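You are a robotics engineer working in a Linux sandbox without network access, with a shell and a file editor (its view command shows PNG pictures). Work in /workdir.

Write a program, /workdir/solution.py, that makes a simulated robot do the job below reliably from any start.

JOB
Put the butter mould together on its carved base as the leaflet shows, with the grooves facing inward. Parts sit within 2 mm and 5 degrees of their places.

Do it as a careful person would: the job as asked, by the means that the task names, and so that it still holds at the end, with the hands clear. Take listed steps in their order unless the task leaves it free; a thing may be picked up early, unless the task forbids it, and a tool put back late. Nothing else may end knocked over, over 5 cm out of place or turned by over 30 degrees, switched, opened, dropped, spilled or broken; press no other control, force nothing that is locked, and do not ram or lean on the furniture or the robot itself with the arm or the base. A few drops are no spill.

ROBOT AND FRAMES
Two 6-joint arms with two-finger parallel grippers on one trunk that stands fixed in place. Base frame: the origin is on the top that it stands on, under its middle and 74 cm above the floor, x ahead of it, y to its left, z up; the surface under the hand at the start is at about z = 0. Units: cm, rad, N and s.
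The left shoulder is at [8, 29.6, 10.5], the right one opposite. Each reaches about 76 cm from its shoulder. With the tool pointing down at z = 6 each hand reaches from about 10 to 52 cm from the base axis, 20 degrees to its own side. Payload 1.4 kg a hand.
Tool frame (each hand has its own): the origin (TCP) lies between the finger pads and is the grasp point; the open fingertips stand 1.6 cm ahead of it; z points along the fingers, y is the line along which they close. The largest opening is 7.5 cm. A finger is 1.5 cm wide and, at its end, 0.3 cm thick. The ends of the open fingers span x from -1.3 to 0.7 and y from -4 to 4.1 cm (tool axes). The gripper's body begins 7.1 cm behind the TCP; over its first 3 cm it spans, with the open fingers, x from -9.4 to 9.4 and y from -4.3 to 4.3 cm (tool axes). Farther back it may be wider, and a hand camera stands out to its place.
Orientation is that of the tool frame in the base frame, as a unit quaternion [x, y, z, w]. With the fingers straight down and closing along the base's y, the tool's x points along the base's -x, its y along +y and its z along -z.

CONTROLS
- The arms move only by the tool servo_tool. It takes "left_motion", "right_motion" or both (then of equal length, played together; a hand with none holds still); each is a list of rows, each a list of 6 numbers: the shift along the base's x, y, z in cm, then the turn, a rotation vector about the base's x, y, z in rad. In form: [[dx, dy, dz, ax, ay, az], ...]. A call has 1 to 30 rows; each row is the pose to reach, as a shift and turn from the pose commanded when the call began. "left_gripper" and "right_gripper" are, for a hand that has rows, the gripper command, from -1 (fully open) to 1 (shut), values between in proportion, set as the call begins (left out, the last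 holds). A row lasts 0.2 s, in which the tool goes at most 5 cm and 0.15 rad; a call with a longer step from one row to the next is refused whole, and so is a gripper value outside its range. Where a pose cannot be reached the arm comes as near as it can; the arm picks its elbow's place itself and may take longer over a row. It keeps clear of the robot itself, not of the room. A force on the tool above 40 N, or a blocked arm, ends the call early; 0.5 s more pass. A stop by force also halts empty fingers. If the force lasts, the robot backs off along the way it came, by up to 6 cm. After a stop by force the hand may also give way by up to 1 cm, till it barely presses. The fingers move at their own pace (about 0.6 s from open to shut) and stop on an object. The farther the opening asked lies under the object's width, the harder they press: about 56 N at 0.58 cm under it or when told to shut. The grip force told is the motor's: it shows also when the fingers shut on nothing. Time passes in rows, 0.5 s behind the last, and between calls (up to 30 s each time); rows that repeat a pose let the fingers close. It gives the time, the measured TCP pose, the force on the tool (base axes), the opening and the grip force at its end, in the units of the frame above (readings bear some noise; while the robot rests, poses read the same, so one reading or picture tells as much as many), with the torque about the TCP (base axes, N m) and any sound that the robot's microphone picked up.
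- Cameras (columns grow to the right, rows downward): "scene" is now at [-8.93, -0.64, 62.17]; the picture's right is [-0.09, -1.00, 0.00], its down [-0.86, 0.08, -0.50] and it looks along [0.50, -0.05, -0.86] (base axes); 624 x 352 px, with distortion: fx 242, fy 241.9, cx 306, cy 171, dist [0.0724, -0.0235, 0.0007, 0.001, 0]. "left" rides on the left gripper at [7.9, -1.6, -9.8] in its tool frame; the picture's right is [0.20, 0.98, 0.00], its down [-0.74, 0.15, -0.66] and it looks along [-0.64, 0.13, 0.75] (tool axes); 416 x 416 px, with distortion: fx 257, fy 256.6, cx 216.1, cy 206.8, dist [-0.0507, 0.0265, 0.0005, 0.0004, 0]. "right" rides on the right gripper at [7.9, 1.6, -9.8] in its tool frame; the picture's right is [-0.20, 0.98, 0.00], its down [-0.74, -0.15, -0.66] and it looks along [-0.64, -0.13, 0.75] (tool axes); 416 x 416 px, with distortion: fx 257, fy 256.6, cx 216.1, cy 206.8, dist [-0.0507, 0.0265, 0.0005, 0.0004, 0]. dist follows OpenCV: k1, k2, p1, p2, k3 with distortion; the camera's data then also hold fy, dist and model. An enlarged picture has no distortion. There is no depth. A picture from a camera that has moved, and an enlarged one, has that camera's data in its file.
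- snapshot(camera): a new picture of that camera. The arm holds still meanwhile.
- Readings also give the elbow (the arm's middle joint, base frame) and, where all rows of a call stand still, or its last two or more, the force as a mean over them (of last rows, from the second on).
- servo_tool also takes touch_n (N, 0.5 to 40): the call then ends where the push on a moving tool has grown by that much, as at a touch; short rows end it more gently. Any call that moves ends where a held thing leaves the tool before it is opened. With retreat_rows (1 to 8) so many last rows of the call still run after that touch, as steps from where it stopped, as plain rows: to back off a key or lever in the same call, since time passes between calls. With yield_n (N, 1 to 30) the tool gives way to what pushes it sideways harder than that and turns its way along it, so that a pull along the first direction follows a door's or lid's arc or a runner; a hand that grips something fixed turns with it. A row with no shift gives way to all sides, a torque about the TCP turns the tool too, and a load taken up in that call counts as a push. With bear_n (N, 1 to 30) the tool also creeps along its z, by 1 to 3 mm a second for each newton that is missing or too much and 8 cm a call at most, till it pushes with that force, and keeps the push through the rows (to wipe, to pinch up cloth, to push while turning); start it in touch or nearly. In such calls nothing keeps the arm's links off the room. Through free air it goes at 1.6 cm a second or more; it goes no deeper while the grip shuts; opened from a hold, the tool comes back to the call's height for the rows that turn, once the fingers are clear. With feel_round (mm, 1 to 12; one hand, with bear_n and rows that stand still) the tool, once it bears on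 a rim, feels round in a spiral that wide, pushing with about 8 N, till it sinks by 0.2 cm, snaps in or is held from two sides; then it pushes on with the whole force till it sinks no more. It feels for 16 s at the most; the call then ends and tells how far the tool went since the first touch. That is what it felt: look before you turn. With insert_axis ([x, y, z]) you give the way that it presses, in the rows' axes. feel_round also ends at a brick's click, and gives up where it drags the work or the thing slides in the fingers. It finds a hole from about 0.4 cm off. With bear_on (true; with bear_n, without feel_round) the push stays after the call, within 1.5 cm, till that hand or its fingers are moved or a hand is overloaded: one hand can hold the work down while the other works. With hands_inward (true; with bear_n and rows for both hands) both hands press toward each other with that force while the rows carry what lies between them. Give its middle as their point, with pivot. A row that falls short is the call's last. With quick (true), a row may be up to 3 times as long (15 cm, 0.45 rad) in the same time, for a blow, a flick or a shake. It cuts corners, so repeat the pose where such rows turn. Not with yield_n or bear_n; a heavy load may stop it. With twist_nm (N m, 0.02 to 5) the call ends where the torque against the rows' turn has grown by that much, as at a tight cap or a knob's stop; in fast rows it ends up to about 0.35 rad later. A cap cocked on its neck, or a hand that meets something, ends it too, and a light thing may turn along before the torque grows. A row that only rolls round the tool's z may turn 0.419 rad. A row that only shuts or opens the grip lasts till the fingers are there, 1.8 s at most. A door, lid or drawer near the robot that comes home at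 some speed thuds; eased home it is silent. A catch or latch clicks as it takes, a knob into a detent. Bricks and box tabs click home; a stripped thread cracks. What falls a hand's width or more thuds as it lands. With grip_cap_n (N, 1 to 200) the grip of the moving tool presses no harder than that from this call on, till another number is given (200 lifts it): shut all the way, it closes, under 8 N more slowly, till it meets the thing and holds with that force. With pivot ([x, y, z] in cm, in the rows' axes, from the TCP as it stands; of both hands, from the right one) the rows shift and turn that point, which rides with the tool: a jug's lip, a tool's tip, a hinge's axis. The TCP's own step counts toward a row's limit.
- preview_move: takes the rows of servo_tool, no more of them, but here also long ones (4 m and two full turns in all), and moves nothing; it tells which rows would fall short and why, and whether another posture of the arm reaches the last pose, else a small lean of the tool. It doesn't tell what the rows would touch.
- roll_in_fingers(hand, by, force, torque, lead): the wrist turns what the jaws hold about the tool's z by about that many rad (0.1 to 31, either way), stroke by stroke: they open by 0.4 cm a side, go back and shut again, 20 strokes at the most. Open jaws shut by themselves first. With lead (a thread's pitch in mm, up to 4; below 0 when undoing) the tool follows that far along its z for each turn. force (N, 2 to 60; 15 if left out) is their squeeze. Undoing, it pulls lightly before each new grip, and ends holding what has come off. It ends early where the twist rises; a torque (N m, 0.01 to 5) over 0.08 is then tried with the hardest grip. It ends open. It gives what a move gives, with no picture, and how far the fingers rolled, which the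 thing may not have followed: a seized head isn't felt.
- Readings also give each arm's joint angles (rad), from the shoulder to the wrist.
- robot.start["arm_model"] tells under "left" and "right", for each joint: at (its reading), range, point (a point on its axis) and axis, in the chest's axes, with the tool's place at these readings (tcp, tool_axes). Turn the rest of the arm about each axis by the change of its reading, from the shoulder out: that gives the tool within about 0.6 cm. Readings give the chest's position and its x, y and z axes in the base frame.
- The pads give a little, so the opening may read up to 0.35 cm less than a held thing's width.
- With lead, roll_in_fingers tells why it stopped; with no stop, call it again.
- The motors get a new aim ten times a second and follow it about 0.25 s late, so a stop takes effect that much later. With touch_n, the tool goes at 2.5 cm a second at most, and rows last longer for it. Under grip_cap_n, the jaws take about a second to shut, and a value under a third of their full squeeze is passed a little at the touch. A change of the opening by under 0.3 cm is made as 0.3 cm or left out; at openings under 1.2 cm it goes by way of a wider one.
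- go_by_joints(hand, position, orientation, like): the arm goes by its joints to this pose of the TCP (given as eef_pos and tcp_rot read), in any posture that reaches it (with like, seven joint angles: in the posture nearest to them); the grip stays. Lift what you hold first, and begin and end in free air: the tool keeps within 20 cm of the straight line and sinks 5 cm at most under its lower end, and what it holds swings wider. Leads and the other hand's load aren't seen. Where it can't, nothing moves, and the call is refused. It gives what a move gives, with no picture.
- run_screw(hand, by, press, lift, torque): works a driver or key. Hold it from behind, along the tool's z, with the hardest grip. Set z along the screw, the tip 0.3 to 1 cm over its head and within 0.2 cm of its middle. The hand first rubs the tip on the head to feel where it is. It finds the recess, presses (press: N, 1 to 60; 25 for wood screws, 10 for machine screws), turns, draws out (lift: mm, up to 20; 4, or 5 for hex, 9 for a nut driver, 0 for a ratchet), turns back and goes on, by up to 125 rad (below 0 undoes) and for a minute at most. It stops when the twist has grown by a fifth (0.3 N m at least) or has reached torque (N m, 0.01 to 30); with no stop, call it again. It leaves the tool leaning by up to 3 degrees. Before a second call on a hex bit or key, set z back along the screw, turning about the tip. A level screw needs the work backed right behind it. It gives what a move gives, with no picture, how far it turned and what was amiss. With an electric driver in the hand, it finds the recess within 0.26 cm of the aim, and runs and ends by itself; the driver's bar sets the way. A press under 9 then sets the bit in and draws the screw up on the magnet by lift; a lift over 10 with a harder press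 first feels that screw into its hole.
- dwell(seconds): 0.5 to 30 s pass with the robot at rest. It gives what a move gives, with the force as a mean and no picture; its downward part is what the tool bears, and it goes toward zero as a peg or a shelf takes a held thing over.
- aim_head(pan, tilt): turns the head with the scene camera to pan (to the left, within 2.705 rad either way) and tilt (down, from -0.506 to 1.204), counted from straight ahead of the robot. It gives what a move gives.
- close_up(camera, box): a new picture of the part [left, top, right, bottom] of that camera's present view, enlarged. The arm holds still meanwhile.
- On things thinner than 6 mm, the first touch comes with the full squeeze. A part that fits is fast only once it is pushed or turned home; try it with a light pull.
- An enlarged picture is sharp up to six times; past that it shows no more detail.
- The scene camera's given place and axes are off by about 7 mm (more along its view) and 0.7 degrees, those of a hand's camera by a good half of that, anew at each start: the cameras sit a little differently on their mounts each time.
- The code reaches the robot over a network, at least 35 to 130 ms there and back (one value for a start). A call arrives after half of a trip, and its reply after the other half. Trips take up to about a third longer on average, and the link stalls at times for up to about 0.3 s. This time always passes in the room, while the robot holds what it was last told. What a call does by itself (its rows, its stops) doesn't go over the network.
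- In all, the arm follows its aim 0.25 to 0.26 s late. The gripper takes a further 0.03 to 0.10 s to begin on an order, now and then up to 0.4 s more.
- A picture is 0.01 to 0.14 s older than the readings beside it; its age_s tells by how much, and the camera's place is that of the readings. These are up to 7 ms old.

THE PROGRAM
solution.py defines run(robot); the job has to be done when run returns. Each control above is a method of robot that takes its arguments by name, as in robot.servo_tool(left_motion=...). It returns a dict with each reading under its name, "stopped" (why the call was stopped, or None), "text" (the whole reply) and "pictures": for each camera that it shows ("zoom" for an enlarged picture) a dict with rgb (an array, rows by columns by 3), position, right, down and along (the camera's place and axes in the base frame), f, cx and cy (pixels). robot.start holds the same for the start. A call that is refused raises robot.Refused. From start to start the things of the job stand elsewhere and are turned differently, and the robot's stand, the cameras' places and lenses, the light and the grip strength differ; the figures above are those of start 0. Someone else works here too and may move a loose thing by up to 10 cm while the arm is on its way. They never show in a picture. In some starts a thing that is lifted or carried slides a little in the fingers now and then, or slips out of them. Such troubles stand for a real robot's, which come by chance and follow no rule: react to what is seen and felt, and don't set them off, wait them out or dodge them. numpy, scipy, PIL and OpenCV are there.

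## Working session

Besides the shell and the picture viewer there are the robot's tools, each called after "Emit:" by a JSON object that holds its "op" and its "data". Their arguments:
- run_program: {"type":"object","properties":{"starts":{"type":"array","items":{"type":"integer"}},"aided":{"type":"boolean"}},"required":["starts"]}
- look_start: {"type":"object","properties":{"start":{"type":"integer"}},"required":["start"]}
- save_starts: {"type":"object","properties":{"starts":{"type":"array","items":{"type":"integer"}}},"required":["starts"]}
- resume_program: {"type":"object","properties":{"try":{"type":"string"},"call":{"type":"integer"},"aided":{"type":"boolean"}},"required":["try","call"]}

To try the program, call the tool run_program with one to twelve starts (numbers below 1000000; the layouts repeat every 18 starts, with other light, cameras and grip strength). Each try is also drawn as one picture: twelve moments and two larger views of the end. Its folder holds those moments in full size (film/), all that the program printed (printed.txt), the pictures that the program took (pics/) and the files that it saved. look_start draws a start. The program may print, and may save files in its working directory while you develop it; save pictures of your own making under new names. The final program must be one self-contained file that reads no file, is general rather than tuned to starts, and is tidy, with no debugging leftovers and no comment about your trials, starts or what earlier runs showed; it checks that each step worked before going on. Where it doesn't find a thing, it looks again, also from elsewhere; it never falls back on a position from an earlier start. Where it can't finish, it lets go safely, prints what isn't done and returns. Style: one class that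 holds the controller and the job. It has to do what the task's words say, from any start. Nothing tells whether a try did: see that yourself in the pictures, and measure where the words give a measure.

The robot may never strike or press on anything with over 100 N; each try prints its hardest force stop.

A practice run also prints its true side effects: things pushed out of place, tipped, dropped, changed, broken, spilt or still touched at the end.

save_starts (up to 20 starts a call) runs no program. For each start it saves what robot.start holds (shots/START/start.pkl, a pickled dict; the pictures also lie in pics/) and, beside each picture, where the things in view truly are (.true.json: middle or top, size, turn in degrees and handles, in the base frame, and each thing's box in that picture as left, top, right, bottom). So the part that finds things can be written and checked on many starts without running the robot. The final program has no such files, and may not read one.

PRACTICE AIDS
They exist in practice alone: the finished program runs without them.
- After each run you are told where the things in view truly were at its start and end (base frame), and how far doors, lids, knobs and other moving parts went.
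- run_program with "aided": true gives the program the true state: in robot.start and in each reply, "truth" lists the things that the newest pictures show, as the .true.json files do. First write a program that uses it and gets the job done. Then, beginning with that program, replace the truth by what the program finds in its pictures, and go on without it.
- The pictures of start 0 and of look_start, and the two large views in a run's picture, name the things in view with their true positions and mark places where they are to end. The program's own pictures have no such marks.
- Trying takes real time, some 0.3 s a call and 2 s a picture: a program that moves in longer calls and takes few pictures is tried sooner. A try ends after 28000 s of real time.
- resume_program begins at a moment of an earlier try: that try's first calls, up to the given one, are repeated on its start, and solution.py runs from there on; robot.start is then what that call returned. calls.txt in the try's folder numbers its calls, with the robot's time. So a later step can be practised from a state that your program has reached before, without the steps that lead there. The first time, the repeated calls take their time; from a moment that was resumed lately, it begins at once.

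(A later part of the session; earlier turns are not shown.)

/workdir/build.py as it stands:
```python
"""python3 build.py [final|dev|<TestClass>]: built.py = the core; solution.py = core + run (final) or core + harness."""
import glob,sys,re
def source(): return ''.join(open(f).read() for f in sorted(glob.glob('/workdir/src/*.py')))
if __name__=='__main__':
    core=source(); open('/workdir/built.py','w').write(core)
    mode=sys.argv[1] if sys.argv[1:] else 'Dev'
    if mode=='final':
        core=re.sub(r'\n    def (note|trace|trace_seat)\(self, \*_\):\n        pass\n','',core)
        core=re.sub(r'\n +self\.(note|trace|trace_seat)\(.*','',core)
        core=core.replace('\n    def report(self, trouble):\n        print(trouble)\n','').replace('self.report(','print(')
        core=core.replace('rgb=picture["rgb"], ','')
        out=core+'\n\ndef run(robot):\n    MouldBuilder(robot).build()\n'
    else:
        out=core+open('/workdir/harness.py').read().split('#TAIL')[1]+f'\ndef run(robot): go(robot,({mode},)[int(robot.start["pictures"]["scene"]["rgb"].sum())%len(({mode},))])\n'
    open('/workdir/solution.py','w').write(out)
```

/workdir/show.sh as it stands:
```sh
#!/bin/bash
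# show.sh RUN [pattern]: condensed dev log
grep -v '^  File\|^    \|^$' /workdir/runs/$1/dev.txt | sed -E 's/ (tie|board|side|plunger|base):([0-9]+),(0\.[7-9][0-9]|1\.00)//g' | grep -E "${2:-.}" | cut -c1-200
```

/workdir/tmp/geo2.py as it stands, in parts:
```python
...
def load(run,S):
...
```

View /workdir/runs/027_start247/film.png

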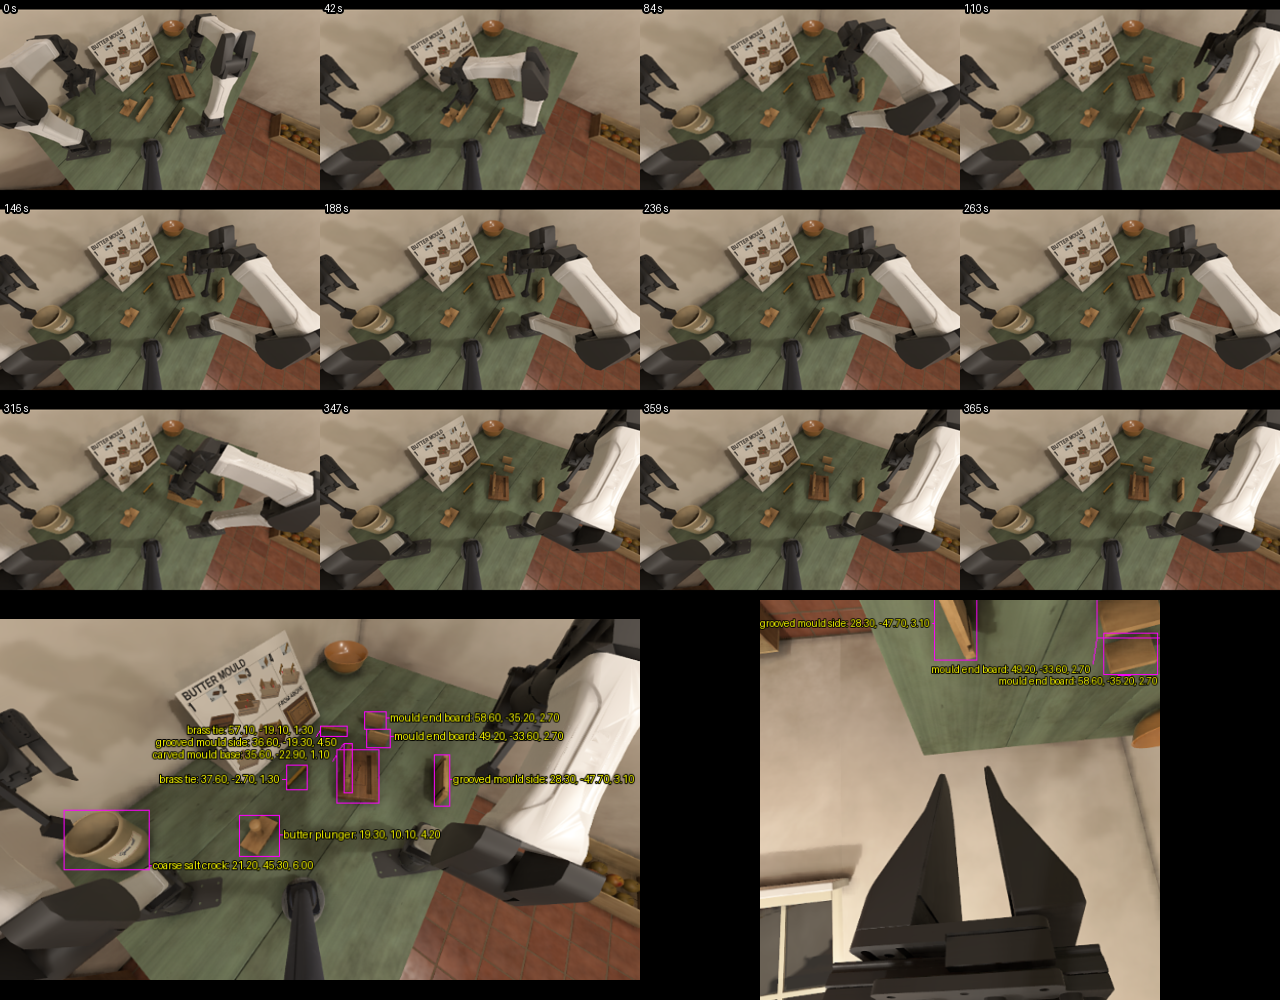

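```bash
cd /workdir && cp solution.py tmp/final_v2.py && cut -c1-110 runs/027_start247/calls.txt | sed -n 55,135p; ls runs/027_start247/pics | wc -l; cat harness.py
```

```text
55 74.6 s snapshot
56 74.8 s snapshot
57 74.9 s close_up
58 78.7 s servo_tool
59 78.8 s snapshot
60 79.0 s close_up
61 79.1 s close_up
62 79.3 s close_up
63 79.4 s close_up
64 79.6 s close_up
65 79.7 s close_up
66 81.6 s servo_tool
67 83.9 s servo_tool
68 84.0 s snapshot
69 84.2 s snapshot
70 84.3 s close_up
71 87.1 s servo_tool
72 89.3 s servo_tool
73 89.5 s snapshot
74 89.7 s close_up
75 89.8 s close_up
76 89.9 s close_up
77 90.1 s close_up
78 90.2 s close_up
79 90.3 s close_up
80 92.3 s servo_tool
81 94.7 s servo_tool
82 94.8 s snapshot
83 95.0 s snapshot
84 95.1 s close_up
85 98.7 s servo_tool
86 98.8 s snapshot
87 99.0 s close_up
88 99.1 s close_up
89 99.3 s close_up
90 99.4 s close_up
91 99.5 s close_up
92 99.7 s close_up
93 101.6 s servo_tool
94 103.9 s servo_tool
95 104.0 s snapshot
96 104.2 s snapshot
97 104.3 s close_up
98 107.5 s servo_tool
99 109.8 s servo_tool
100 109.9 s snapshot
101 110.0 s close_up
102 110.2 s close_up
103 110.3 s close_up
104 110.4 s close_up
105 110.6 s close_up
106 110.7 s close_up
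107 112.4 s servo_tool
108 114.7 s servo_tool
109 114.8 s snapshot
110 115.0 s snapshot
111 115.1 s close_up
112 117.8 s servo_tool
113 120.1 s servo_tool
114 120.2 s snapshot
115 120.4 s close_up
116 120.5 s close_up
117 120.7 s close_up
118 120.8 s close_up
119 121.0 s close_up
120 121.1 s close_up
121 122.9 s servo_tool
122 125.2 s servo_tool
123 125.4 s snapshot
124 125.5 s snapshot
125 125.7 s close_up
126 128.1 s servo_tool
127 130.4 s servo_tool
128 130.5 s snapshot
129 130.7 s close_up
130 130.8 s close_up
131 131.0 s close_up
132 131.1 s close_up
133 131.2 s close_up
134 131.4 s close_up
135 133.2 s servo_tool
556
"""Development wrapper: logs calls, draws overlays."""
import sys
sys.path.insert(0,'/workdir')
from built import *
#TAIL
import pickle,time,traceback
np.set_printoptions(precision=2,suppress=True,linewidth=170)
def draw_marks(marks,scale):
    im=cv2.resize(marks.view.rgb,None,fx=scale,fy=scale,interpolation=cv2.INTER_CUBIC)
    for p,o,me in zip(marks.pixels,marks.open,marks.met):
        c=(90,90,255) if not o else (0,255,0) if me else (255,0,0)
        cv2.circle(im,tuple(np.round(((p+.5)*scale-.5)*8).astype(int)),8,c,-1,cv2.LINE_AA,3)
    return im
class Log:
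    def __init__(s,r): s.r=r; s.start=r.start; s.Refused=r.Refused; s.log=[('start',{},r.start)]
    def __getattr__(s,n):
        def f(**kw):
            x=getattr(s.r,n)(**kw); s.log.append((n,kw,x)); return x
        return f
def fmt(g): return '['+' '.join(f'{v*10:.1f}' for v in g[:3])+' | '+' '.join(f'{np.degrees(v):.2f}' for v in g[3:])+']'
class Dev(MouldBuilder):
    out=None; count=0; folder='.'
    def say(s,*a):
        if s.out is None: s.out=open(s.folder+'/dev.txt','w')
        n=s.robot.i-1 if hasattr(type(s.robot),'replay') else len(s.robot.log)-1
        print(n,f"{s.readings['time']:.0f}s",*a,file=s.out,flush=True)
    def note(s,arm,result,rough):
        s.count+=1
        hand=result.links[0]
        txt=f"  look{s.count} {arm.name[0]} sw={rough:.2f} hand{fmt(gap(hand.child.pose,hand.expected))} st={hand.strain:.1f} "
        txt+=' '.join(f"{p.kind}:{support(result,[p])[0]},{support(result,[p])[1]:.2f}" for p in s.parts if support(result,[p])[0]>10)
        if arm.load is not None: txt+=' load'+fmt(gap(inverse(hand.child.pose)@arm.load.pose@pose(carry(inverse(arm.load.in_hand),PAD)),arm.load.in_hand@pose(carry(inverse(arm.load.in_hand),PAD))))
        s.say(txt)
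        ims=[draw_marks(m,2 if m.view.size[0]==416 else 832/352*.6) for m in result.found]
        if ims:
            h=max(i.shape[0] for i in ims)
            cv2.imwrite(f'{s.folder}/look{s.count:03d}.jpg',np.hstack([np.pad(i,((0,h-i.shape[0]),(0,0),(0,0))) for i in ims])[...,::-1])
    def look(s,arm,subject,*a,**k):
        if not hasattr(s,'snaps'): s.snaps={}
        n=s.robot.i-1 if hasattr(type(s.robot),'replay') else len(s.robot.log)-1
        w=s.head.wide; head=Record(**{**vars(s.head),'wide':None}); head.wide=Record(carrier=head,mount=w.mount,size=w.size,focal=w.focal,centre=w.centre,lens=w.lens)
        s.snaps[s.count+1]=pickle.dumps((n,s.parts,s.arms,head,s.room,arm,subject,a,{k:v for k,v in s.readings.items() if k!='pictures'}))
        return super().look(arm,subject,*a,**k)
    def trace(s,what,arm,goal):
        g=gap(s.tool(arm),goal)
        if arm.load is not None:
            g=gap(arm.load.pose,goal@arm.load.in_hand); R=s.base().pose[:3,:3]; g=np.r_[g[:3]@R,g[3:]@R]
        s.say(what,fmt(g),'F',s.readings[arm.name+'_force'],'w',s.width(arm))
    def trace_seat(s,part,seen,share):
        m=pose(part.shape.bounds.mean(0)); s.say('seat',part.kind,seen,f'{share:.2f}',fmt(gap(part.rest@m,nearest(part.kind,part.seat,part.rest)@m)))
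    def plan(s,part,seats,arms,margin,direct=True):
        o=super().plan(part,seats,arms,margin,direct)
        if o.cost==np.inf: s.say('plan',part.kind,'none'); return o
        s.say(f"plan {part.kind} at {part.pose[:2,3]} n={len(seats)} {o.arm.name} cost {o.cost:.1f} slant {np.degrees(np.arccos(np.clip(-o.grip[2,2],-1,1))):.0f} twist {np.degrees(gap(o.tool,part.pose@o.grip)[5]):.0f} pad {carry(o.grip,PAD)} ->",'seat' if o.seat is not None else 'rest',o.goal[:3,3])
        return o
    def report(s,t):
        s.say('TROUBLE',t); print(len(s.robot.log)-1,t)
    def survey(s):
        try: super().survey()
        finally: s.say('survey:',' '.join(f"{p.kind}({middle_of(p)[0]:.1f},{middle_of(p)[1]:.1f},{middle_of(p)[2]:.1f})"+('S' if p.seat is not None else '' if p.pose[2,2]>.99 else f'T{np.degrees(np.arccos(p.pose[2,2])):.0f}') for p in s.parts))
class Drop(Dev):
    """Lets each kind of part fall once, soon after it is taken."""
    kinds=('side','board','tie','plunger'); top=7
    def take(s,part,seats):
        arm=super().take(part,seats)
        if not hasattr(s,'dropped'): s.dropped=set(); s.luck=np.random.default_rng(int(s.robot.start['pictures']['scene']['rgb'].sum()))
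        if part.kind in s.kinds and part.kind not in s.dropped and (s.luck.random()<.5 or len(s.free_seats(part.kind))==1):
            s.dropped.add(part.kind)
            h=s.luck.uniform(1,s.top); step=np.r_[s.luck.normal(0,1,2),0,s.luck.normal(0,.15,3)]
            try: s.lift(arm,h); s.glide(arm,nudge(s.tool(arm),step))
            except RuntimeError: pass
            s.say('TEST drop',part.kind,round(h+2,1)); s.set_opening(arm,part.width+1); s.lift(arm,4); s.set_opening(arm,0)
        return arm
class Fall(Dev):
    """Lets the first part of each kind fall from about 10 cm, a little way toward the base."""
    kinds=('side','board','tie','plunger')
    def take(s,part,seats):
        arm=super().take(part,seats)
        if not hasattr(s,'dropped'): s.dropped=set(); s.luck=np.random.default_rng(int(s.robot.start['pictures']['scene']['rgb'].sum()))
        if part.kind in s.kinds and part.kind not in s.dropped:
            s.dropped.add(part.kind)
            h=s.luck.uniform(6,10); way=unit((s.base().pose[:3,3]-part.pose[:3,3])*(1,1,0))*s.luck.uniform(0,6)
            try: s.lift(arm,h); s.glide(arm,nudge(s.tool(arm),np.r_[way,s.luck.normal(0,.1,3)]))
            except RuntimeError:
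                if arm.load is None: raise
            s.say('TEST drop',part.kind,round(h+2,1)); s.set_opening(arm,part.width+1); s.lift(arm,3); s.set_opening(arm,0)
        return arm
    def report(s,t):
        super().report(t); s.same=getattr(s,'same',0)+1 if 'cannot find' in str(t) or 'no way' in str(t) else 0
        if s.same>=3: raise KeyError('stuck')
class FallTie(Fall):
    kinds=('tie',)
class Shift(Dev):
    """Spoils the beliefs: as if parts or the base had been moved, and as if loads had slid."""
    def dice(s):
        if not hasattr(s,'luck'): s.luck=np.random.default_rng(int(s.robot.start['pictures']['scene']['rgb'].sum())); s.done=set()
        return s.luck
    def once(s,key,p):
        r=s.dice().random()<p and key not in s.done
        if r: s.done.add(key)
        return r
    def move(s,part):
        d=turn(Z*s.luck.uniform(0,7))@X*s.luck.uniform(1,9); m=pose(d)@swing(middle_of(part),Z*s.luck.normal(0,.2)*(s.luck.random()<.5))
        s.say('TEST move',part.kind,d)
        part.pose=part.rest=m@part.pose
        if part.kind=='base':
            for p in s.parts:
                if p.on_base: p.pose=part.pose@p.rest
    def take(s,part,seats):
        if not part.on_base and s.once('m'+part.kind,.4): s.move(part)
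        arm=super().take(part,seats)
        if part.kind!='base' and s.once('s'+part.kind,.6):
            step=(s.luck.normal(0,.3),0,s.luck.normal(0,.3)); a=s.luck.normal(0,.15)
            s.say('TEST slide',part.kind,np.array(step),round(np.degrees(a)))
            part.in_hand=pose(step)@swing(PAD,Y*a)@part.in_hand
        return arm
    def insert(s,arm,seat,goal):
        if s.once('b'+arm.load.kind,.3): s.move(s.base())
        return super().insert(arm,seat,goal)
class Undo(Dev):
    """Once the ties are on: as if a board were seen out of its seat. Then, the plunger never goes in."""
    def advance(s,kind):
        if kind=='plunger' and not hasattr(s,'undone'):
            s.undone=1; s.named('board')[0].seat=None; s.say('TEST unseat'); return
        return super().advance(kind)
class Quit(Dev):
    """Gives up while a part is held."""
    def insert(s,arm,seat,goal):
        if arm.load.kind=='board':
            s.travel(arm,s.raised(arm,s.base().pose@lifted(goal,7)@inverse(arm.load.in_hand),s.base()))
            s.give_up(); raise KeyError('quit')
        return super().insert(arm,seat,goal)
def go(robot,cls=Dev,job='build'):
    r=Log(robot); b=cls(r); t=time.time(); c=time.process_time()
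    try: getattr(b,job)()
    except Exception: b.say(traceback.format_exc()); print(traceback.format_exc()[-400:])
    print('calls',len(r.log),'real',round(time.time()-t),'cpu',round(time.process_time()-c),'seated',sum(p.seat is not None for p in b.parts))
    pickle.dump(r.log,open('log.pkl','wb')); pickle.dump(getattr(b,'snaps',{}),open('snaps.pkl','wb'))
```

```bash
cd /workdir && python3 build.py Dev && cat tmp/snap.py && ls tmp/*.py && cat dev.py | head -60
```

```text
import sys; sys.path.insert(0,'/workdir')
from dev import *
load_src()
from harness import *
class R(Replay): replay=True
_c={}
def restore(run,k,cls=Dev):
    """builder, arm, subject, args just before look k"""
    if run not in _c: _c.clear(); _c[run]=(pickle.load(open(f'/workdir/runs/{run}/log.pkl','rb')),pickle.load(open(f'/workdir/runs/{run}/snaps.pkl','rb')))
    log,snaps=_c[run]; n,parts,arms,head,room,arm,subject,a,readings=pickle.loads(snaps[k])
    b=cls.__new__(cls); b.robot=R(log); b.robot.i=n+1; b.readings=readings; b.parts,b.arms,b.head,b.room=parts,arms,head,room
    b.clutter=[]; b.chance=np.random.default_rng(1); b.folder='/workdir/tmp/rep'; b.out=sys.stdout; b.count=k-1
    return b,arm,subject,a
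def keys(run): return list(pickle.load(open(f'/workdir/runs/{run}/snaps.pkl','rb')))
tmp/arm.py
tmp/built_012.py
tmp/c_flip.py
tmp/c_g.py
tmp/c_looks.py
tmp/c_roll.py
tmp/col.py
tmp/collect.py
tmp/conv.py
tmp/d_ties.py
tmp/e1.py
tmp/e101.py
tmp/e102.py
tmp/e103.py
tmp/e104.py
tmp/e105.py
tmp/e106.py
tmp/e2.py
tmp/e3.py
tmp/e4.py
tmp/e5.py
tmp/e6.py
tmp/ev1.py
tmp/f2.py
tmp/final_v1.py
tmp/final_v2.py
tmp/fing.py
tmp/fing2.py
tmp/fing3.py
tmp/geo.py
tmp/geo2.py
tmp/geo3.py
tmp/h3.py
tmp/hand.py
tmp/hyst.py
tmp/hyst2.py
tmp/k.py
tmp/lay.py
tmp/leaf.py
tmp/looks.py
tmp/m.py
tmp/m2.py
tmp/movers.py
tmp/pic.py
tmp/reach2.py
tmp/replay.py
tmp/s_down.py
tmp/seat1.py
tmp/seat2.py
tmp/settle2.py
tmp/settle_stats.py
tmp/snap.py
tmp/t1.py
tmp/t67.py
tmp/t_arm.py
tmp/t_base.py
tmp/t_base2.py
tmp/t_cache.py
tmp/t_clutter.py
tmp/t_det.py
tmp/t_det2.py
tmp/t_edge.py
tmp/t_final.py
tmp/t_flip.py
tmp/t_free.py
tmp/t_g.py
tmp/t_gone.py
tmp/t_late.py
tmp/t_looks.py
tmp/t_lying.py
tmp/t_map.py
tmp/t_mount.py
tmp/t_plan.py
tmp/t_post.py
tmp/t_roll.py
tmp/t_roll2.py
tmp/t_roll3.py
tmp/t_room.py
tmp/t_seat.py
tmp/t_slide.py
tmp/t_spot.py
tmp/t_surv.py
tmp/t_tint.py
tmp/t_x.py
tmp/v_looks.py
tmp/v_ties.py
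import sys,pickle,json,time,glob,os
sys.path.insert(0,'/workdir')
from mont import mont
def load_src(names=None):
    import build,importlib
    open('/workdir/built.py','w').write(build.source())
    import built
    return vars(built)
def draw(G,view,things,scale=2,marks=None):
    import cv2,numpy as np
    im=cv2.resize(view.rgb,None,fx=scale,fy=scale,interpolation=cv2.INTER_CUBIC)
    if marks is None:
        if not things: return im
        m=G['outline'](view,things,4)
        for p in m.pixels: cv2.circle(im,tuple(np.round(((p+.5)*scale-.5)*8).astype(int)),4,(0,255,255),-1,cv2.LINE_AA,3)
    else:
        for p,o,me in zip(marks.pixels,marks.open,marks.met):
            c=(90,90,255) if not o else (0,255,0) if me else (255,0,0)
            cv2.circle(im,tuple(np.round(((p+.5)*scale-.5)*8).astype(int)),8,c,-1,cv2.LINE_AA,3)
    return im
class Replay:
    def __init__(s,log): s.log=log; s.i=1; s.start=log[0][2]; s.Refused=KeyError
    def __getattr__(s,n):
        def f(**kw):
            e=s.log[s.i]; assert e[0]==n,(s.i,e[0],n); s.i+=1; return e[2]
        return f
def truth_of(layout,G):
    import numpy as np
    return [G['new_part'](o['name'].split()[-1],G['flat_pose'](*o['centre'][:2],0,np.radians(o['yaw']))) for o in layout if o['name'].split()[-1] in G['SHAPES']]
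def compare(G,parts,truth):
    import numpy as np
    out=[]
    for p in parts:
        t=min((t for t in truth if t.kind==p.kind),key=lambda t:np.linalg.norm(t.pose[:3,3]-p.pose[:3,3]))
        g=min((G['gap'](p.pose,t.pose@G['flat_pose'](0,0,0,a)) for a in((0,) if p.kind=='side' else(0,np.pi))),key=lambda g:np.linalg.norm(g[3:]))
        out.append(np.r_[g[:3],np.degrees(g[3:])])
    return np.array(out)
```

Emit:
{"op": "run_program", "data": {"starts": [247,248]}}

```text
start 247: the program ran to its end; ended at 433 s after 284 calls; force stops 0; side effects: none; picture: runs/028_start247/film.png
truly, at the start (base frame, cm): carved mould base middle [36.3, -24.2, 1.1], turned -176.0 degrees; grooved mould side middle [12.3, -15.1, 3.1], turned -43.0 degrees; mould end board middle [49.2, -33.6, 2.7], turned -33.0 degrees; brass tie middle [57.1, -19.1, 1.3], turned -22.0 degrees; grooved mould side middle [21.9, 1.0, 3.1], turned -38.0 degrees; mould end board middle [58.6, -35.2, 2.7], turned -30.0 degrees; brass tie middle [37.6, -2.7, 1.3], turned 46.0 degrees; butter plunger middle [25.6, 10.7, 4.2], turned -34.0 degrees; coarse salt crock middle [21.2, 45.3, 6.0], turned -30.0 degrees; butter mould leaflet middle [59.5, 6.0, 13.3], turned -46.0 degrees
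truly, at the end (base frame, cm): carved mould base middle [36.3, -24.2, 1.1], turned -176.0 degrees; grooved mould side middle [36.1, -20.5, 4.5], turned -176.0 degrees; mould end board middle [42.1, -23.8, 4.9], turned 4.0 degrees; brass tie middle [28.9, -24.6, 7.1], turned 3.0 degrees; grooved mould side middle [36.5, -27.9, 4.5], turned 4.0 degrees; mould end board middle [30.5, -24.6, 4.9], turned 4.0 degrees; brass tie middle [43.7, -23.7, 7.1], turned -177.0 degrees; butter plunger middle [36.3, -24.2, 6.4], turned 4.0 degrees; coarse salt crock middle [21.2, 45.3, 6.0], turned -30.0 degrees
127 the right hand does not see the parts where they were
The butter mould is put together.
calls 285 real 360 cpu 41 seated 7

start 248: the program ran to its end; ended at 305 s after 250 calls; force stops 0; side effects: none; picture: runs/028_start248/film.png
truly, at the start (base frame, cm): carved mould base middle [41.4, -13.8, 1.1], turned -150.0 degrees; grooved mould side middle [16.5, -9.5, 3.1], turned -34.0 degrees; mould end board middle [37.1, -34.8, 2.7], turned -65.0 degrees; brass tie middle [56.2, -21.5, 1.3], turned -38.0 degrees; grooved mould side middle [20.4, -1.4, 3.1], turned -45.0 degrees; mould end board middle [54.9, -36.6, 2.7], turned -69.0 degrees; brass tie middle [67.2, -28.6, 1.3], turned 66.0 degrees; butter plunger middle [31.2, 3.4, 4.2], turned -108.0 degrees; coarse salt crock middle [21.2, 45.3, 6.0], turned -30.0 degrees; butter mould leaflet middle [60.7, 4.7, 13.3], turned -46.0 degrees
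truly, at the end (base frame, cm): carved mould base middle [39.2, -17.0, 1.1], turned -130.0 degrees; grooved mould side middle [18.3, -19.1, 3.1], turned 83.0 degrees; mould end board middle [37.1, -34.8, 2.7], turned -65.0 degrees; brass tie middle [56.2, -21.5, 1.3], turned -38.0 degrees; grooved mould side middle [36.3, -14.7, 4.5], turned -130.0 degrees; mould end board middle [54.9, -36.6, 2.7], turned -69.0 degrees; brass tie middle [67.2, -28.6, 1.3], turned 66.0 degrees; butter plunger middle [31.2, 3.4, 4.2], turned -108.0 degrees; coarse salt crock middle [21.2, 45.3, 6.0], turned -30.0 degrees
83 the side slipped out of the fingers
105 the side slipped out of the fingers
146 a side has its grooves on the other face
157 a side has its grooves on the other face
191 the right arm was stopped: out of reach
193 the right arm was stopped: out of reach
195 the right arm was stopped: out of reach
197 the right arm was stopped: out of reach
199 the right arm was stopped: out of reach
201 the right arm was stopped: out of reach
203 the right arm was stopped: out of reach
205 the right arm was stopped: out of reach
207 the right arm was stopped: out of reach
209 the right arm was stopped: out of reach
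211 the right arm was stopped: out of reach
213 the right arm was stopped: out of reach
215 the right arm was stopped: out of reach
217 the right arm was stopped: out of reach
219 the right arm was stopped: out of reach
221 the right arm was stopped: out of reach
223 the right arm was stopped: out of reach
225 the right arm was stopped: out of reach
227 the right arm was stopped: out of reach
229 the right arm was stopped: out of reach
231 the right arm was stopped: out of reach
233 the right arm was stopped: out of reach
235 the right arm was stopped: out of reach
237 the right arm was stopped: out of reach
239 the right arm was stopped: out of reach
241 the right arm was stopped: out of reach
244 the right arm was stopped: out of reach
247 the right arm was stopped: out of reach
250 the right arm was stopped: out of reach
Not done: 1 x side, 2 x board, 2 x tie, 1 x plunger
calls 251 real 237 cpu 36 seated 1
```

```bash
cd /workdir && ./show.sh 028_start248 | awk '$1>=60 && $1<=200'; sed -n 186,196p runs/028_start248/calls.txt
```

```text
61 88s   look12 r sw=0.00 hand[-0.3 0.2 -0.1 | -0.13 -0.00 0.01] st=0.8 load[-0.0 0.0 0.1 | -0.11 0.06 0.06]
61 88s hover seen [-1.3 1.4 -0.8 | 0.07 0.34 -0.13] F [-0.1, 0.4, -0.4] w 1.34
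62 93s entered [1.1 -0.1 1.0 | 0.31 -0.42 0.16] F [1.5, 1.1, 0.1] w 1.34
65 94s   look13 r sw=0.00 hand[-0.1 -0.4 -0.0 | -0.03 0.06 -0.02] st=0.4 load[0.0 -0.0 -0.1 | -0.06 -0.03 0.07]
65 94s down seen [0.7 -0.4 1.9 | 0.55 -0.41 0.06] F [0.5, -0.1, 0.7] w 1.34
69 96s   look14 r sw=0.00 hand[0.2 1.1 0.1 | 0.02 -0.08 0.12] st=0.9
69 96s seat side 216 0.90 [-0.2 0.0 0.6 | 0.06 -0.16 0.07]
69 96s plan side at [17.96 -9.66] n=1 right cost 0.1 slant 8 twist 0 pad [0. 0. 5.] -> seat [ 0.  -3.7  1.4]
74 103s   look15 r sw=0.13 hand[0.5 -0.0 1.1 | 0.62 0.03 -0.18] st=1.2
74 103s   look16 r sw=0.13 hand[0.5 -0.0 1.3 | 0.64 0.04 -0.19] st=1.2
74 103s   look17 r sw=0.13 hand[-0.5 1.1 1.9 | 0.58 0.13 -0.24] st=1.2
74 103s plan side at [17.96 -9.59] n=1 right cost 0.1 slant 8 twist 0 pad [0. 0. 5.] -> seat [ 0.  -3.7  1.4]
77 106s   look18 r sw=0.00 hand[-0.1 -0.8 -0.6 | -0.06 -0.03 -0.13] st=0.8
77 106s   look19 r sw=0.00 hand[0.9 -1.7 0.1 | -0.02 0.11 -0.09] st=1.3 base:57,0.68
77 106s   look20 r sw=0.00 hand[-1.1 0.1 -0.4 | -0.04 -0.03 -0.18] st=1.1
80 113s at grip [-1.0 -0.1 -0.2 | -0.10 -0.02 -0.19] F [-1.1, -0.7, -0.7] w 3.36
82 115s plan side at [17.74 -9.65] n=1 right cost 0.1 slant 8 twist 0 pad [0. 0. 5.] -> seat [ 0.  -3.7  1.4]
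83 116s TROUBLE the side slipped out of the fingers
91 120s survey: base(40.7,-17.1,1.1) tie(68.8,-28.5,1.3) tie(57.9,-21.5,1.3) plunger(32.8,3.4,4.2) side(37.9,-14.7,4.6)S board(38.8,-35.0,2.7) board(56.7,-36.6,2.7) side(17.6,-11.1,0.7)T90
91 120s plan side at [19.33 -8.47] n=1 left cost 17.4 slant 90 twist 0 pad [4.   0.22 3.1 ] -> rest [21.76 19.64  8.  ]
96 128s   look21 l sw=0.54 hand[10.8 -4.8 -6.0 | 0.60 0.70 -0.95] st=1.2 base:94,0.63
96 128s   look22 l sw=0.54 hand[12.7 -6.4 -6.0 | 0.67 0.78 -0.86] st=1.4 base:94,0.61 side:80,0.43
96 128s   look23 l sw=0.54 hand[9.1 -3.5 -5.9 | 0.60 0.66 -1.06] st=1.1 base:94,0.67 side:89,0.55
96 128s plan side at [19.32 -8.55] n=1 left cost 18.3 slant 90 twist 0 pad [4.   0.22 3.1 ] -> rest [19.17 12.04  8.  ]
99 132s   look24 l sw=0.16 hand[0.2 2.3 -0.8 | 0.04 -0.18 -0.07] st=0.8 base:45,0.69
99 132s   look25 l sw=0.16 hand[0.3 2.3 -0.8 | 0.04 -0.18 -0.07] st=0.8 base:45,0.69
99 132s   look26 l sw=0.16 hand[-1.2 3.6 -0.7 | 0.02 -0.17 -0.23] st=1.2 side:178,0.54
102 138s at grip [-1.2 -1.6 0.1 | 0.07 -0.06 -0.00] F [-0.6, -1.1, 0.8] w 7.5
104 141s plan side at [18.95 -8.47] n=1 left cost 12.6 slant 90 twist 0 pad [4.   0.22 3.1 ] -> rest [18.94 14.82  8.  ]
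105 143s TROUBLE the side slipped out of the fingers
114 151s survey: base(40.7,-17.1,1.1) tie(68.7,-28.4,1.3) tie(57.8,-21.5,1.3) plunger(32.9,3.4,4.2) side(38.0,-14.7,4.6)S board(38.9,-35.0,2.7) board(56.7,-36.6,2.7) side(17.8,-11.5,0.7)T90
114 151s plan side at [19.46 -8.91] n=1 left cost 26.6 slant 90 twist 0 pad [4.   0.22 3.1 ] -> rest [30.25 23.87  8.  ]
119 159s   look27 l sw=0.15 hand[-0.5 -0.7 0.7 | 0.00 0.18 -0.14] st=0.8 base:89,0.65
119 159s   look28 l sw=0.15 hand[0.8 -1.7 0.7 | -0.01 0.21 -0.03] st=1.2 base:89,0.65 side:81,0.50
119 159s   look29 l sw=0.15 hand[-1.8 0.1 0.6 | 0.06 0.12 -0.23] st=0.7 base:89,0.64 side:85,0.57
119 159s plan side at [19.44 -8.92] n=1 left cost 29.0 slant 90 twist 0 pad [4.   0.22 3.1 ] -> rest [24.53 14.9   8.  ]
122 162s   look30 l sw=0.15 hand[1.4 0.6 -0.7 | -0.02 -0.30 0.05] st=1.0 base:47,0.63
122 162s   look31 l sw=0.15 hand[1.5 0.6 -0.7 | -0.03 -0.29 0.04] st=1.0 base:47,0.63
122 162s   look32 l sw=0.15 hand[0.1 1.2 -0.5 | -0.11 -0.20 0.03] st=1.0 base:41,0.66 side:166,0.42
125 169s at grip [0.4 -1.4 0.2 | -0.18 0.05 -0.18] F [-0.3, -1.6, 1.0] w 7.34
127 172s plan side at [19.27 -8.62] n=1 left cost 13.7 slant 90 twist 0 pad [4.   0.22 3.1 ] -> rest [16.26 11.65  8.  ]
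132 180s   look33 l sw=0.17 hand[5.0 1.7 6.3 | -0.98 -1.81 0.91] st=2.0 side:187,0.59 load[0.1 0.0 -0.3 | 0.02 -0.02 -0.01]
134 182s   look34 l sw=0.13 hand[0.9 -0.1 -0.1 | 0.03 0.06 0.02] st=0.3 side:183,0.69 load[0.6 -0.0 -0.5 | -0.08 0.20 -0.09]
137 186s put down [-1.9 -0.7 0.8 | 0.01 1.14 0.55] F [1.0, 1.0, 5.0] w 6.16
140 189s   look35 l sw=0.12 hand[0.0 0.1 -0.9 | -0.15 0.02 -0.24] st=0.6
140 189s   look36 l sw=0.12 hand[0.0 0.1 -0.9 | -0.15 0.02 -0.24] st=0.6
140 189s   look37 l sw=0.12 hand[0.6 -1.2 2.8 | 0.37 -0.00 -0.27] st=2.1 plunger:32,0.25 side:184,0.18
140 189s plan side at [16.14 11.42] n=1 right cost 11.5 slant 68 twist 0 pad [0. 0. 5.] -> rest [ 51.99 -46.15   8.  ]
146 201s   look38 r sw=0.14 hand[3.8 0.6 -1.3 | -0.08 -0.20 -0.25] st=1.1 side:96,0.68
146 201s   look39 r sw=0.24 hand[3.8 0.6 -1.3 | -0.08 -0.20 -0.25] st=1.1 side:96,0.68
146 201s   look40 r sw=0.24 hand[3.8 0.6 -1.4 | -0.08 -0.21 -0.25] st=1.1 side:96,0.68
146 201s   look41 r sw=0.24 hand[3.8 0.6 -1.4 | -0.09 -0.21 -0.25] st=1.1 side:96,0.67
146 201s TROUBLE a side has its grooves on the other face
153 206s survey: base(40.7,-17.1,1.1) tie(68.8,-28.4,1.3) tie(57.8,-21.5,1.3) plunger(32.8,3.4,4.2) side(37.9,-14.7,4.6)S board(38.8,-35.0,2.7) board(56.7,-36.6,2.7) side(18.2,9.3,8.0)T90
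153 206s plan side at [15.98 11.4 ] n=1 right cost 12.8 slant 45 twist 0 pad [-3.5  0.   5. ] -> rest [ 26. -24.  -0.]
157 213s   look42 r sw=0.00 hand[-0.6 -0.0 -0.6 | -0.16 -0.10 0.08] st=0.5
157 213s   look43 r sw=0.00 hand[-0.6 -0.0 -0.6 | -0.16 -0.10 0.08] st=0.5
157 213s   look44 r sw=0.00 hand[-0.6 -0.0 -0.6 | -0.16 -0.10 0.08] st=0.5
157 213s TROUBLE a side has its grooves on the other face
164 217s survey: base(40.7,-17.1,1.1) tie(68.8,-28.4,1.3) tie(57.8,-21.5,1.3) plunger(32.8,3.4,4.2) side(37.9,-14.7,4.6)S board(38.8,-35.0,2.7) board(56.7,-36.6,2.7) side(18.2,9.3,8.0)T90
164 217s plan side at [15.98 11.41] n=1 right cost 14.5 slant 38 twist 0 pad [0. 0. 5.] -> rest [ 24.5 -22.   -0. ]
169 226s   look45 r sw=0.13 hand[-0.9 -0.6 -0.4 | -0.09 -0.00 0.15] st=0.4
169 226s   look46 r sw=0.13 hand[-0.9 -0.6 -0.4 | -0.09 -0.00 0.15] st=0.4
169 226s   look47 r sw=0.13 hand[-0.9 -0.6 -0.4 | -0.09 -0.00 0.15] st=0.4
169 226s plan side at [16.06 11.51] n=1 right cost 14.5 slant 38 twist 0 pad [0. 0. 5.] -> rest [ 25. -24.  -0.]
173 231s   look48 r sw=0.00 hand[0.3 -0.3 -1.1 | -0.16 0.06 -0.05] st=0.5
173 231s   look49 r sw=0.00 hand[1.5 -1.3 -7.1 | -0.72 0.21 -0.08] st=3.4 side:131,0.64
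173 231s   look50 r sw=0.00 hand[0.3 -0.3 -1.1 | -0.16 0.06 -0.05] st=0.5
176 237s at grip [-2.3 -1.5 -1.4 | -0.20 0.13 -0.52] F [1.1, 0.8, 1.0] w 3.42
178 240s plan side at [15.58 11.1 ] n=1 right cost 9.8 slant 38 twist 0 pad [-0.  0.  5.] -> rest [ 20.  -19.5  -0. ]
183 249s   look51 r sw=0.15 hand[0.1 0.2 3.6 | -0.24 -1.08 0.40] st=1.5 load[-0.9 -0.5 -1.5 | 0.57 1.47 0.09]
185 251s   look52 r sw=0.00 hand[-0.1 -0.4 0.2 | -0.02 -0.05 -0.14] st=0.5 load[0.1 -0.1 -0.1 | 0.11 -0.15 0.20]
187 254s put down [0.2 1.7 1.2 | 0.55 -0.43 -0.27] F [-0.4, -3.1, 4.3] w 1.34
190 257s   look53 r sw=0.00 hand[0.4 0.1 -1.0 | -0.07 -0.08 0.11] st=0.7
190 257s   look54 r sw=0.00 hand[0.6 2.9 0.8 | 0.18 -0.04 0.09] st=2.3
190 257s   look55 r sw=0.00 hand[1.7 -1.2 0.3 | -0.05 -0.26 0.03] st=1.4 base:64,0.68
190 257s plan side at [ 19.79 -19.28] n=1 right cost 0.1 slant 8 twist 0 pad [0. 0. 5.] -> seat [ 0.  -3.7  1.4]
191 258s TROUBLE the right arm was stopped: out of reach
193 260s survey: base(40.8,-17.1,1.1) tie(68.8,-28.4,1.3) tie(57.8,-21.5,1.3) plunger(32.7,3.5,4.2) side(37.9,-14.7,4.6)S board(38.8,-35.1,2.7) board(56.7,-36.6,2.7) side(19.8,-19.3,3.1)
193 260s TROUBLE the right arm was stopped: out of reach
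195 262s survey: base(40.8,-17.1,1.1) tie(68.8,-28.4,1.3) tie(57.8,-21.5,1.3) plunger(32.7,3.5,4.2) side(37.9,-14.7,4.6)S board(38.8,-35.1,2.7) board(56.7,-36.6,2.7) side(19.8,-19.3,3.1)
195 262s TROUBLE the right arm was stopped: out of reach
197 263s survey: base(40.8,-17.1,1.1) tie(68.8,-28.4,1.3) tie(57.8,-21.5,1.3) plunger(32.7,3.5,4.2) side(37.9,-14.7,4.6)S board(38.8,-35.1,2.7) board(56.7,-36.6,2.7) side(19.8,-19.3,3.1)
197 263s TROUBLE the right arm was stopped: out of reach
199 265s survey: base(40.8,-17.1,1.1) tie(68.8,-28.4,1.3) tie(57.8,-21.5,1.3) plunger(32.7,3.5,4.2) side(37.9,-14.7,4.6)S board(38.8,-35.1,2.7) board(56.7,-36.6,2.7) side(19.8,-19.3,3.1)
199 265s TROUBLE the right arm was stopped: out of reach
186 252.5 s servo_tool
187 254.3 s servo_tool
188 255.3 s servo_tool
189 256.9 s servo_tool
190 256.9 s snapshot
191 258.5 s servo_tool
192 259.3 s servo_tool
193 260.1 s servo_tool
194 260.8 s servo_tool
195 261.6 s servo_tool
196 262.4 s servo_tool
```

View /workdir/runs/028_start248/film.png

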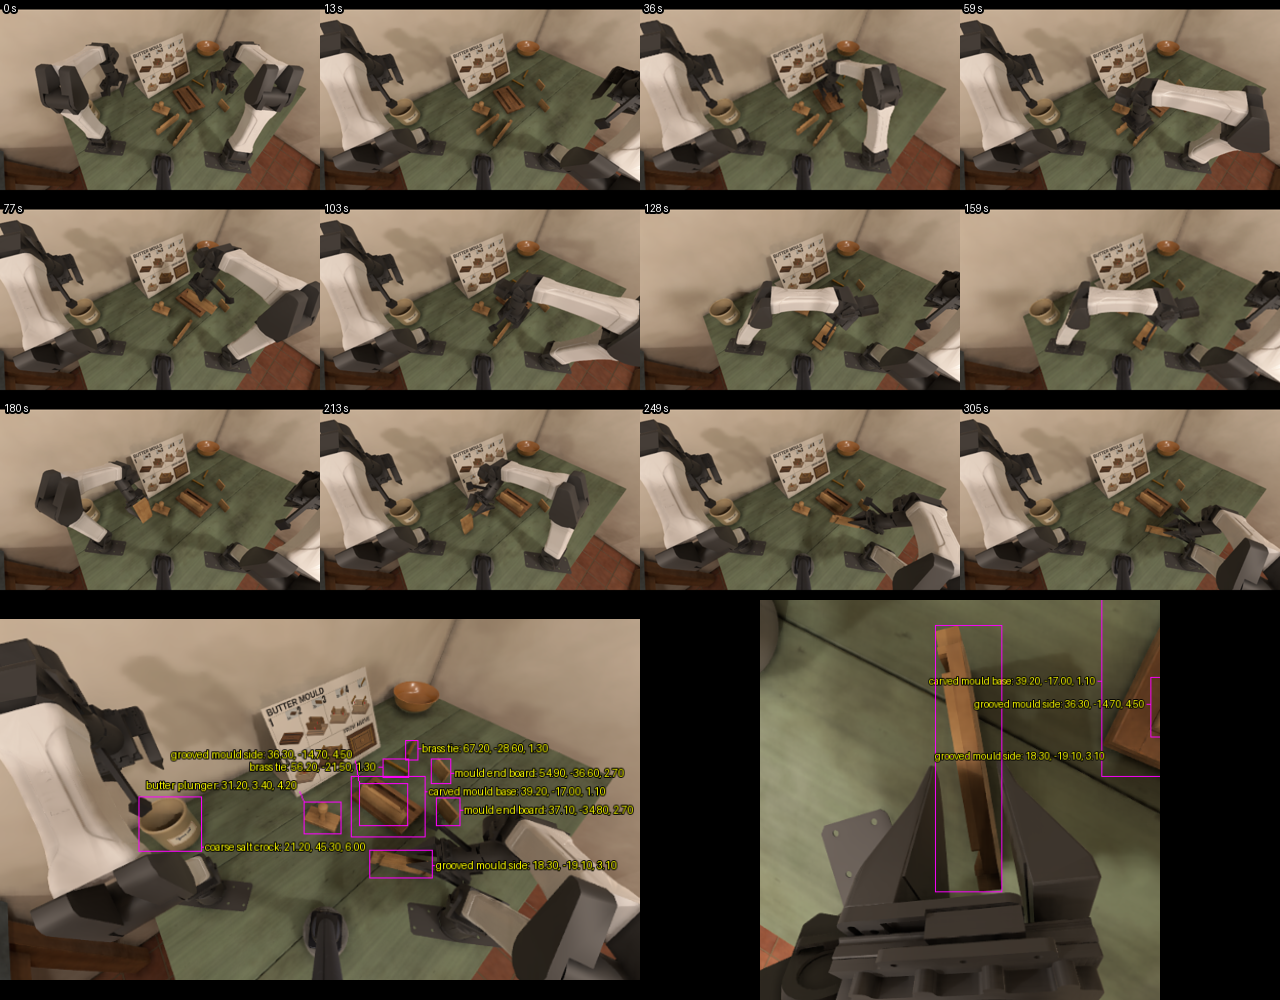

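```bash
cd /workdir && cat > tmp/r1.py <<'E'
import pickle,numpy as np
log=pickle.load(open('/workdir/runs/028_start248/log.pkl','rb'))
for i in (184,185,186,187,188,189,191,192,193,194):
    n,kw,r=log[i]
    if n!='servo_tool': continue
    print(i,np.round(kw['right_motion'][-1],2),len(kw['right_motion']),r['right_eef_pos'],r['right_joint angles'],r['right_force'],r['stopped'],{k:v for k,v in r.items() if 'reach' in k})
print(np.round(log[191][1]['right_motion'],2))
print(np.round(log[193][1]['right_motion'],2))
print(log[193][2]['text'])
E
python3 tmp/r1.py
```

```text
184 [-0.17  0.12 -8.44 -0.08  0.08 -0.01] 7 [18.27, -19.8, 7.32] [-0.25, -0.529, 0.0, 2.642, 1.175, 0.976, 1.422] [0.5, -0.7, 0.5] None {}
186 [ 0.    0.04 -0.53  0.   -0.    0.  ] 2 [18.23, -19.81, 6.89] [-0.25, -0.524, 0.0, 2.658, 1.154, 0.977, 1.424] [0.7, -1.0, -0.1] None {}
187 [-0.06  0.02 -2.29 -0.   -0.   -0.  ] 6 [18.32, -19.45, 5.16] [-0.244, -0.482, 0.0, 2.726, 1.04, 0.951, 1.428] [-0.4, -3.1, 4.3] None {}
188 [0. 0. 0. 0. 0. 0.] 1 [18.28, -19.37, 4.98] [-0.244, -0.469, 0.0, 2.733, 1.03, 0.946, 1.431] [0.4, -0.2, -0.1] None {}
189 [-0.21 -0.9   3.62  0.02  0.01 -0.01] 5 [17.92, -20.15, 7.59] [-0.321, -0.503, 0.0, 2.646, 1.215, 0.955, 1.34] [0.1, 1.4, -0.8] None {'right hand out of reach, approached as far as the arm can': "row 5 (row 5: the arm would meet the robot's body; short by 0.8 cm and 0.0 rad)"}
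191 [ 0.05 -0.19  4.5  -0.12  0.14  0.01] 5 [17.93, -20.15, 7.58] [-0.321, -0.503, 0.0, 2.646, 1.215, 0.953, 1.34] [-0.4, 1.4, -0.1] None {'right hand out of reach, approached as far as the arm can': "row 1 (row 1: the arm would meet the robot's body; short by 0.5 cm and 0.017 rad)"}
192 [ 0.08 -0.03  2.99  0.    0.    0.  ] 5 [17.93, -20.15, 7.58] [-0.321, -0.503, 0.0, 2.646, 1.215, 0.953, 1.34] [-0.2, 0.6, -0.7] None {'right hand out of reach, approached as far as the arm can': "row 1 (row 1: the arm would meet the robot's body; short by 0.6 cm and 0.0 rad)"}
193 [ 0.05 -0.19  4.5  -0.12  0.14  0.01] 5 [17.93, -20.15, 7.59] [-0.321, -0.503, 0.0, 2.646, 1.215, 0.953, 1.34] [0.4, 0.6, -0.3] None {'right hand out of reach, approached as far as the arm can': "row 1 (row 1: the arm would meet the robot's body; short by 0.5 cm and 0.017 rad)"}
194 [ 0.08 -0.03  2.99  0.    0.    0.  ] 5 [17.93, -20.15, 7.59] [-0.321, -0.503, 0.0, 2.646, 1.215, 0.955, 1.34] [0.0, 1.3, -1.3] None {'right hand out of reach, approached as far as the arm can': "row 1 (row 1: the arm would meet the robot's body; short by 0.5 cm and 0.0 rad)"}
[[ 0.06 -0.04  0.47 -0.01  0.02  0.  ]
 [ 0.14 -0.09  1.44 -0.03  0.05  0.  ]
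 [ 0.17 -0.14  2.69 -0.07  0.09  0.01]
 [ 0.1  -0.17  3.97 -0.1   0.13  0.01]
 [ 0.05 -0.19  4.5  -0.12  0.14  0.01]]
[[ 0.06 -0.04  0.47 -0.01  0.02  0.  ]
 [ 0.14 -0.09  1.44 -0.03  0.05  0.  ]
 [ 0.17 -0.14  2.69 -0.07  0.09  0.01]
 [ 0.1  -0.17  3.97 -0.1   0.13  0.01]
 [ 0.05 -0.19  4.5  -0.12  0.14  0.01]]
time: 260.1
left_eef_pos: [20.98, 40.49, 28.84]
left_tcp_rot: [-0.283, 0.91, 0.089, 0.291]
left_force: [0.5, 0.3, -0.6]
left_moment: [-0.02, -0.02, -0.01]
left_gripper_width: 7.34
left_finger_force: 0.1
left_joint angles: [-0.62, -0.494, 0.0, 1.553, 1.464, 1.557, -0.014]
left_elbow: [-2.51, 23.9, 33.79]
right_eef_pos: [17.93, -20.15, 7.59]
right_tcp_rot: [0.722, 0.615, 0.214, -0.236]
right_force: [0.4, 0.6, -0.3]
right_moment: [-0.03, -0.02, 0.0]
right_gripper_width: 3.44
right_finger_force: 0.1
right_joint angles: [-0.321, -0.503, 0.0, 2.646, 1.215, 0.953, 1.34]
right_elbow: [-4.19, -26.6, 33.61]
right hand out of reach, approached as far as the arm can: row 1 (row 1: the arm would meet the robot's body; short by 0.5 cm and 0.017 rad)
right joints allow a turn about the tool's z of: [0.0, -1.745]
chest position: [0.01, 0.01, 10.51]
chest axes: [[1.0, 0.0, 0.0], [0.0, 1.0, 0.0], [0.0, 0.0, 1.0]]
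head pan, tilt: [0.119, 0.892]
```

```bash
cd /workdir; ls runs/027_start247/pics | sed -n 100,140p | tr '\n' ' '
```

```text
087_zoom.png 088_zoom.json 088_zoom.png 089_zoom.json 089_zoom.png 093_scene.json 093_scene.png 094_right.json 094_right.png 095_zoom.json 095_zoom.png 097_scene.json 097_scene.png 098_zoom.json 098_zoom.png 099_zoom.json 099_zoom.png 100_zoom.json 100_zoom.png 101_zoom.json 101_zoom.png 102_zoom.json 102_zoom.png 103_zoom.json 103_zoom.png 106_scene.json 106_scene.png 107_right.json 107_right.png 108_zoom.json 108_zoom.png 112_scene.json 112_scene.png 113_zoom.json 113_zoom.png 114_zoom.json 114_zoom.png 115_zoom.json 115_zoom.png 116_zoom.json 116_zoom.png 
```

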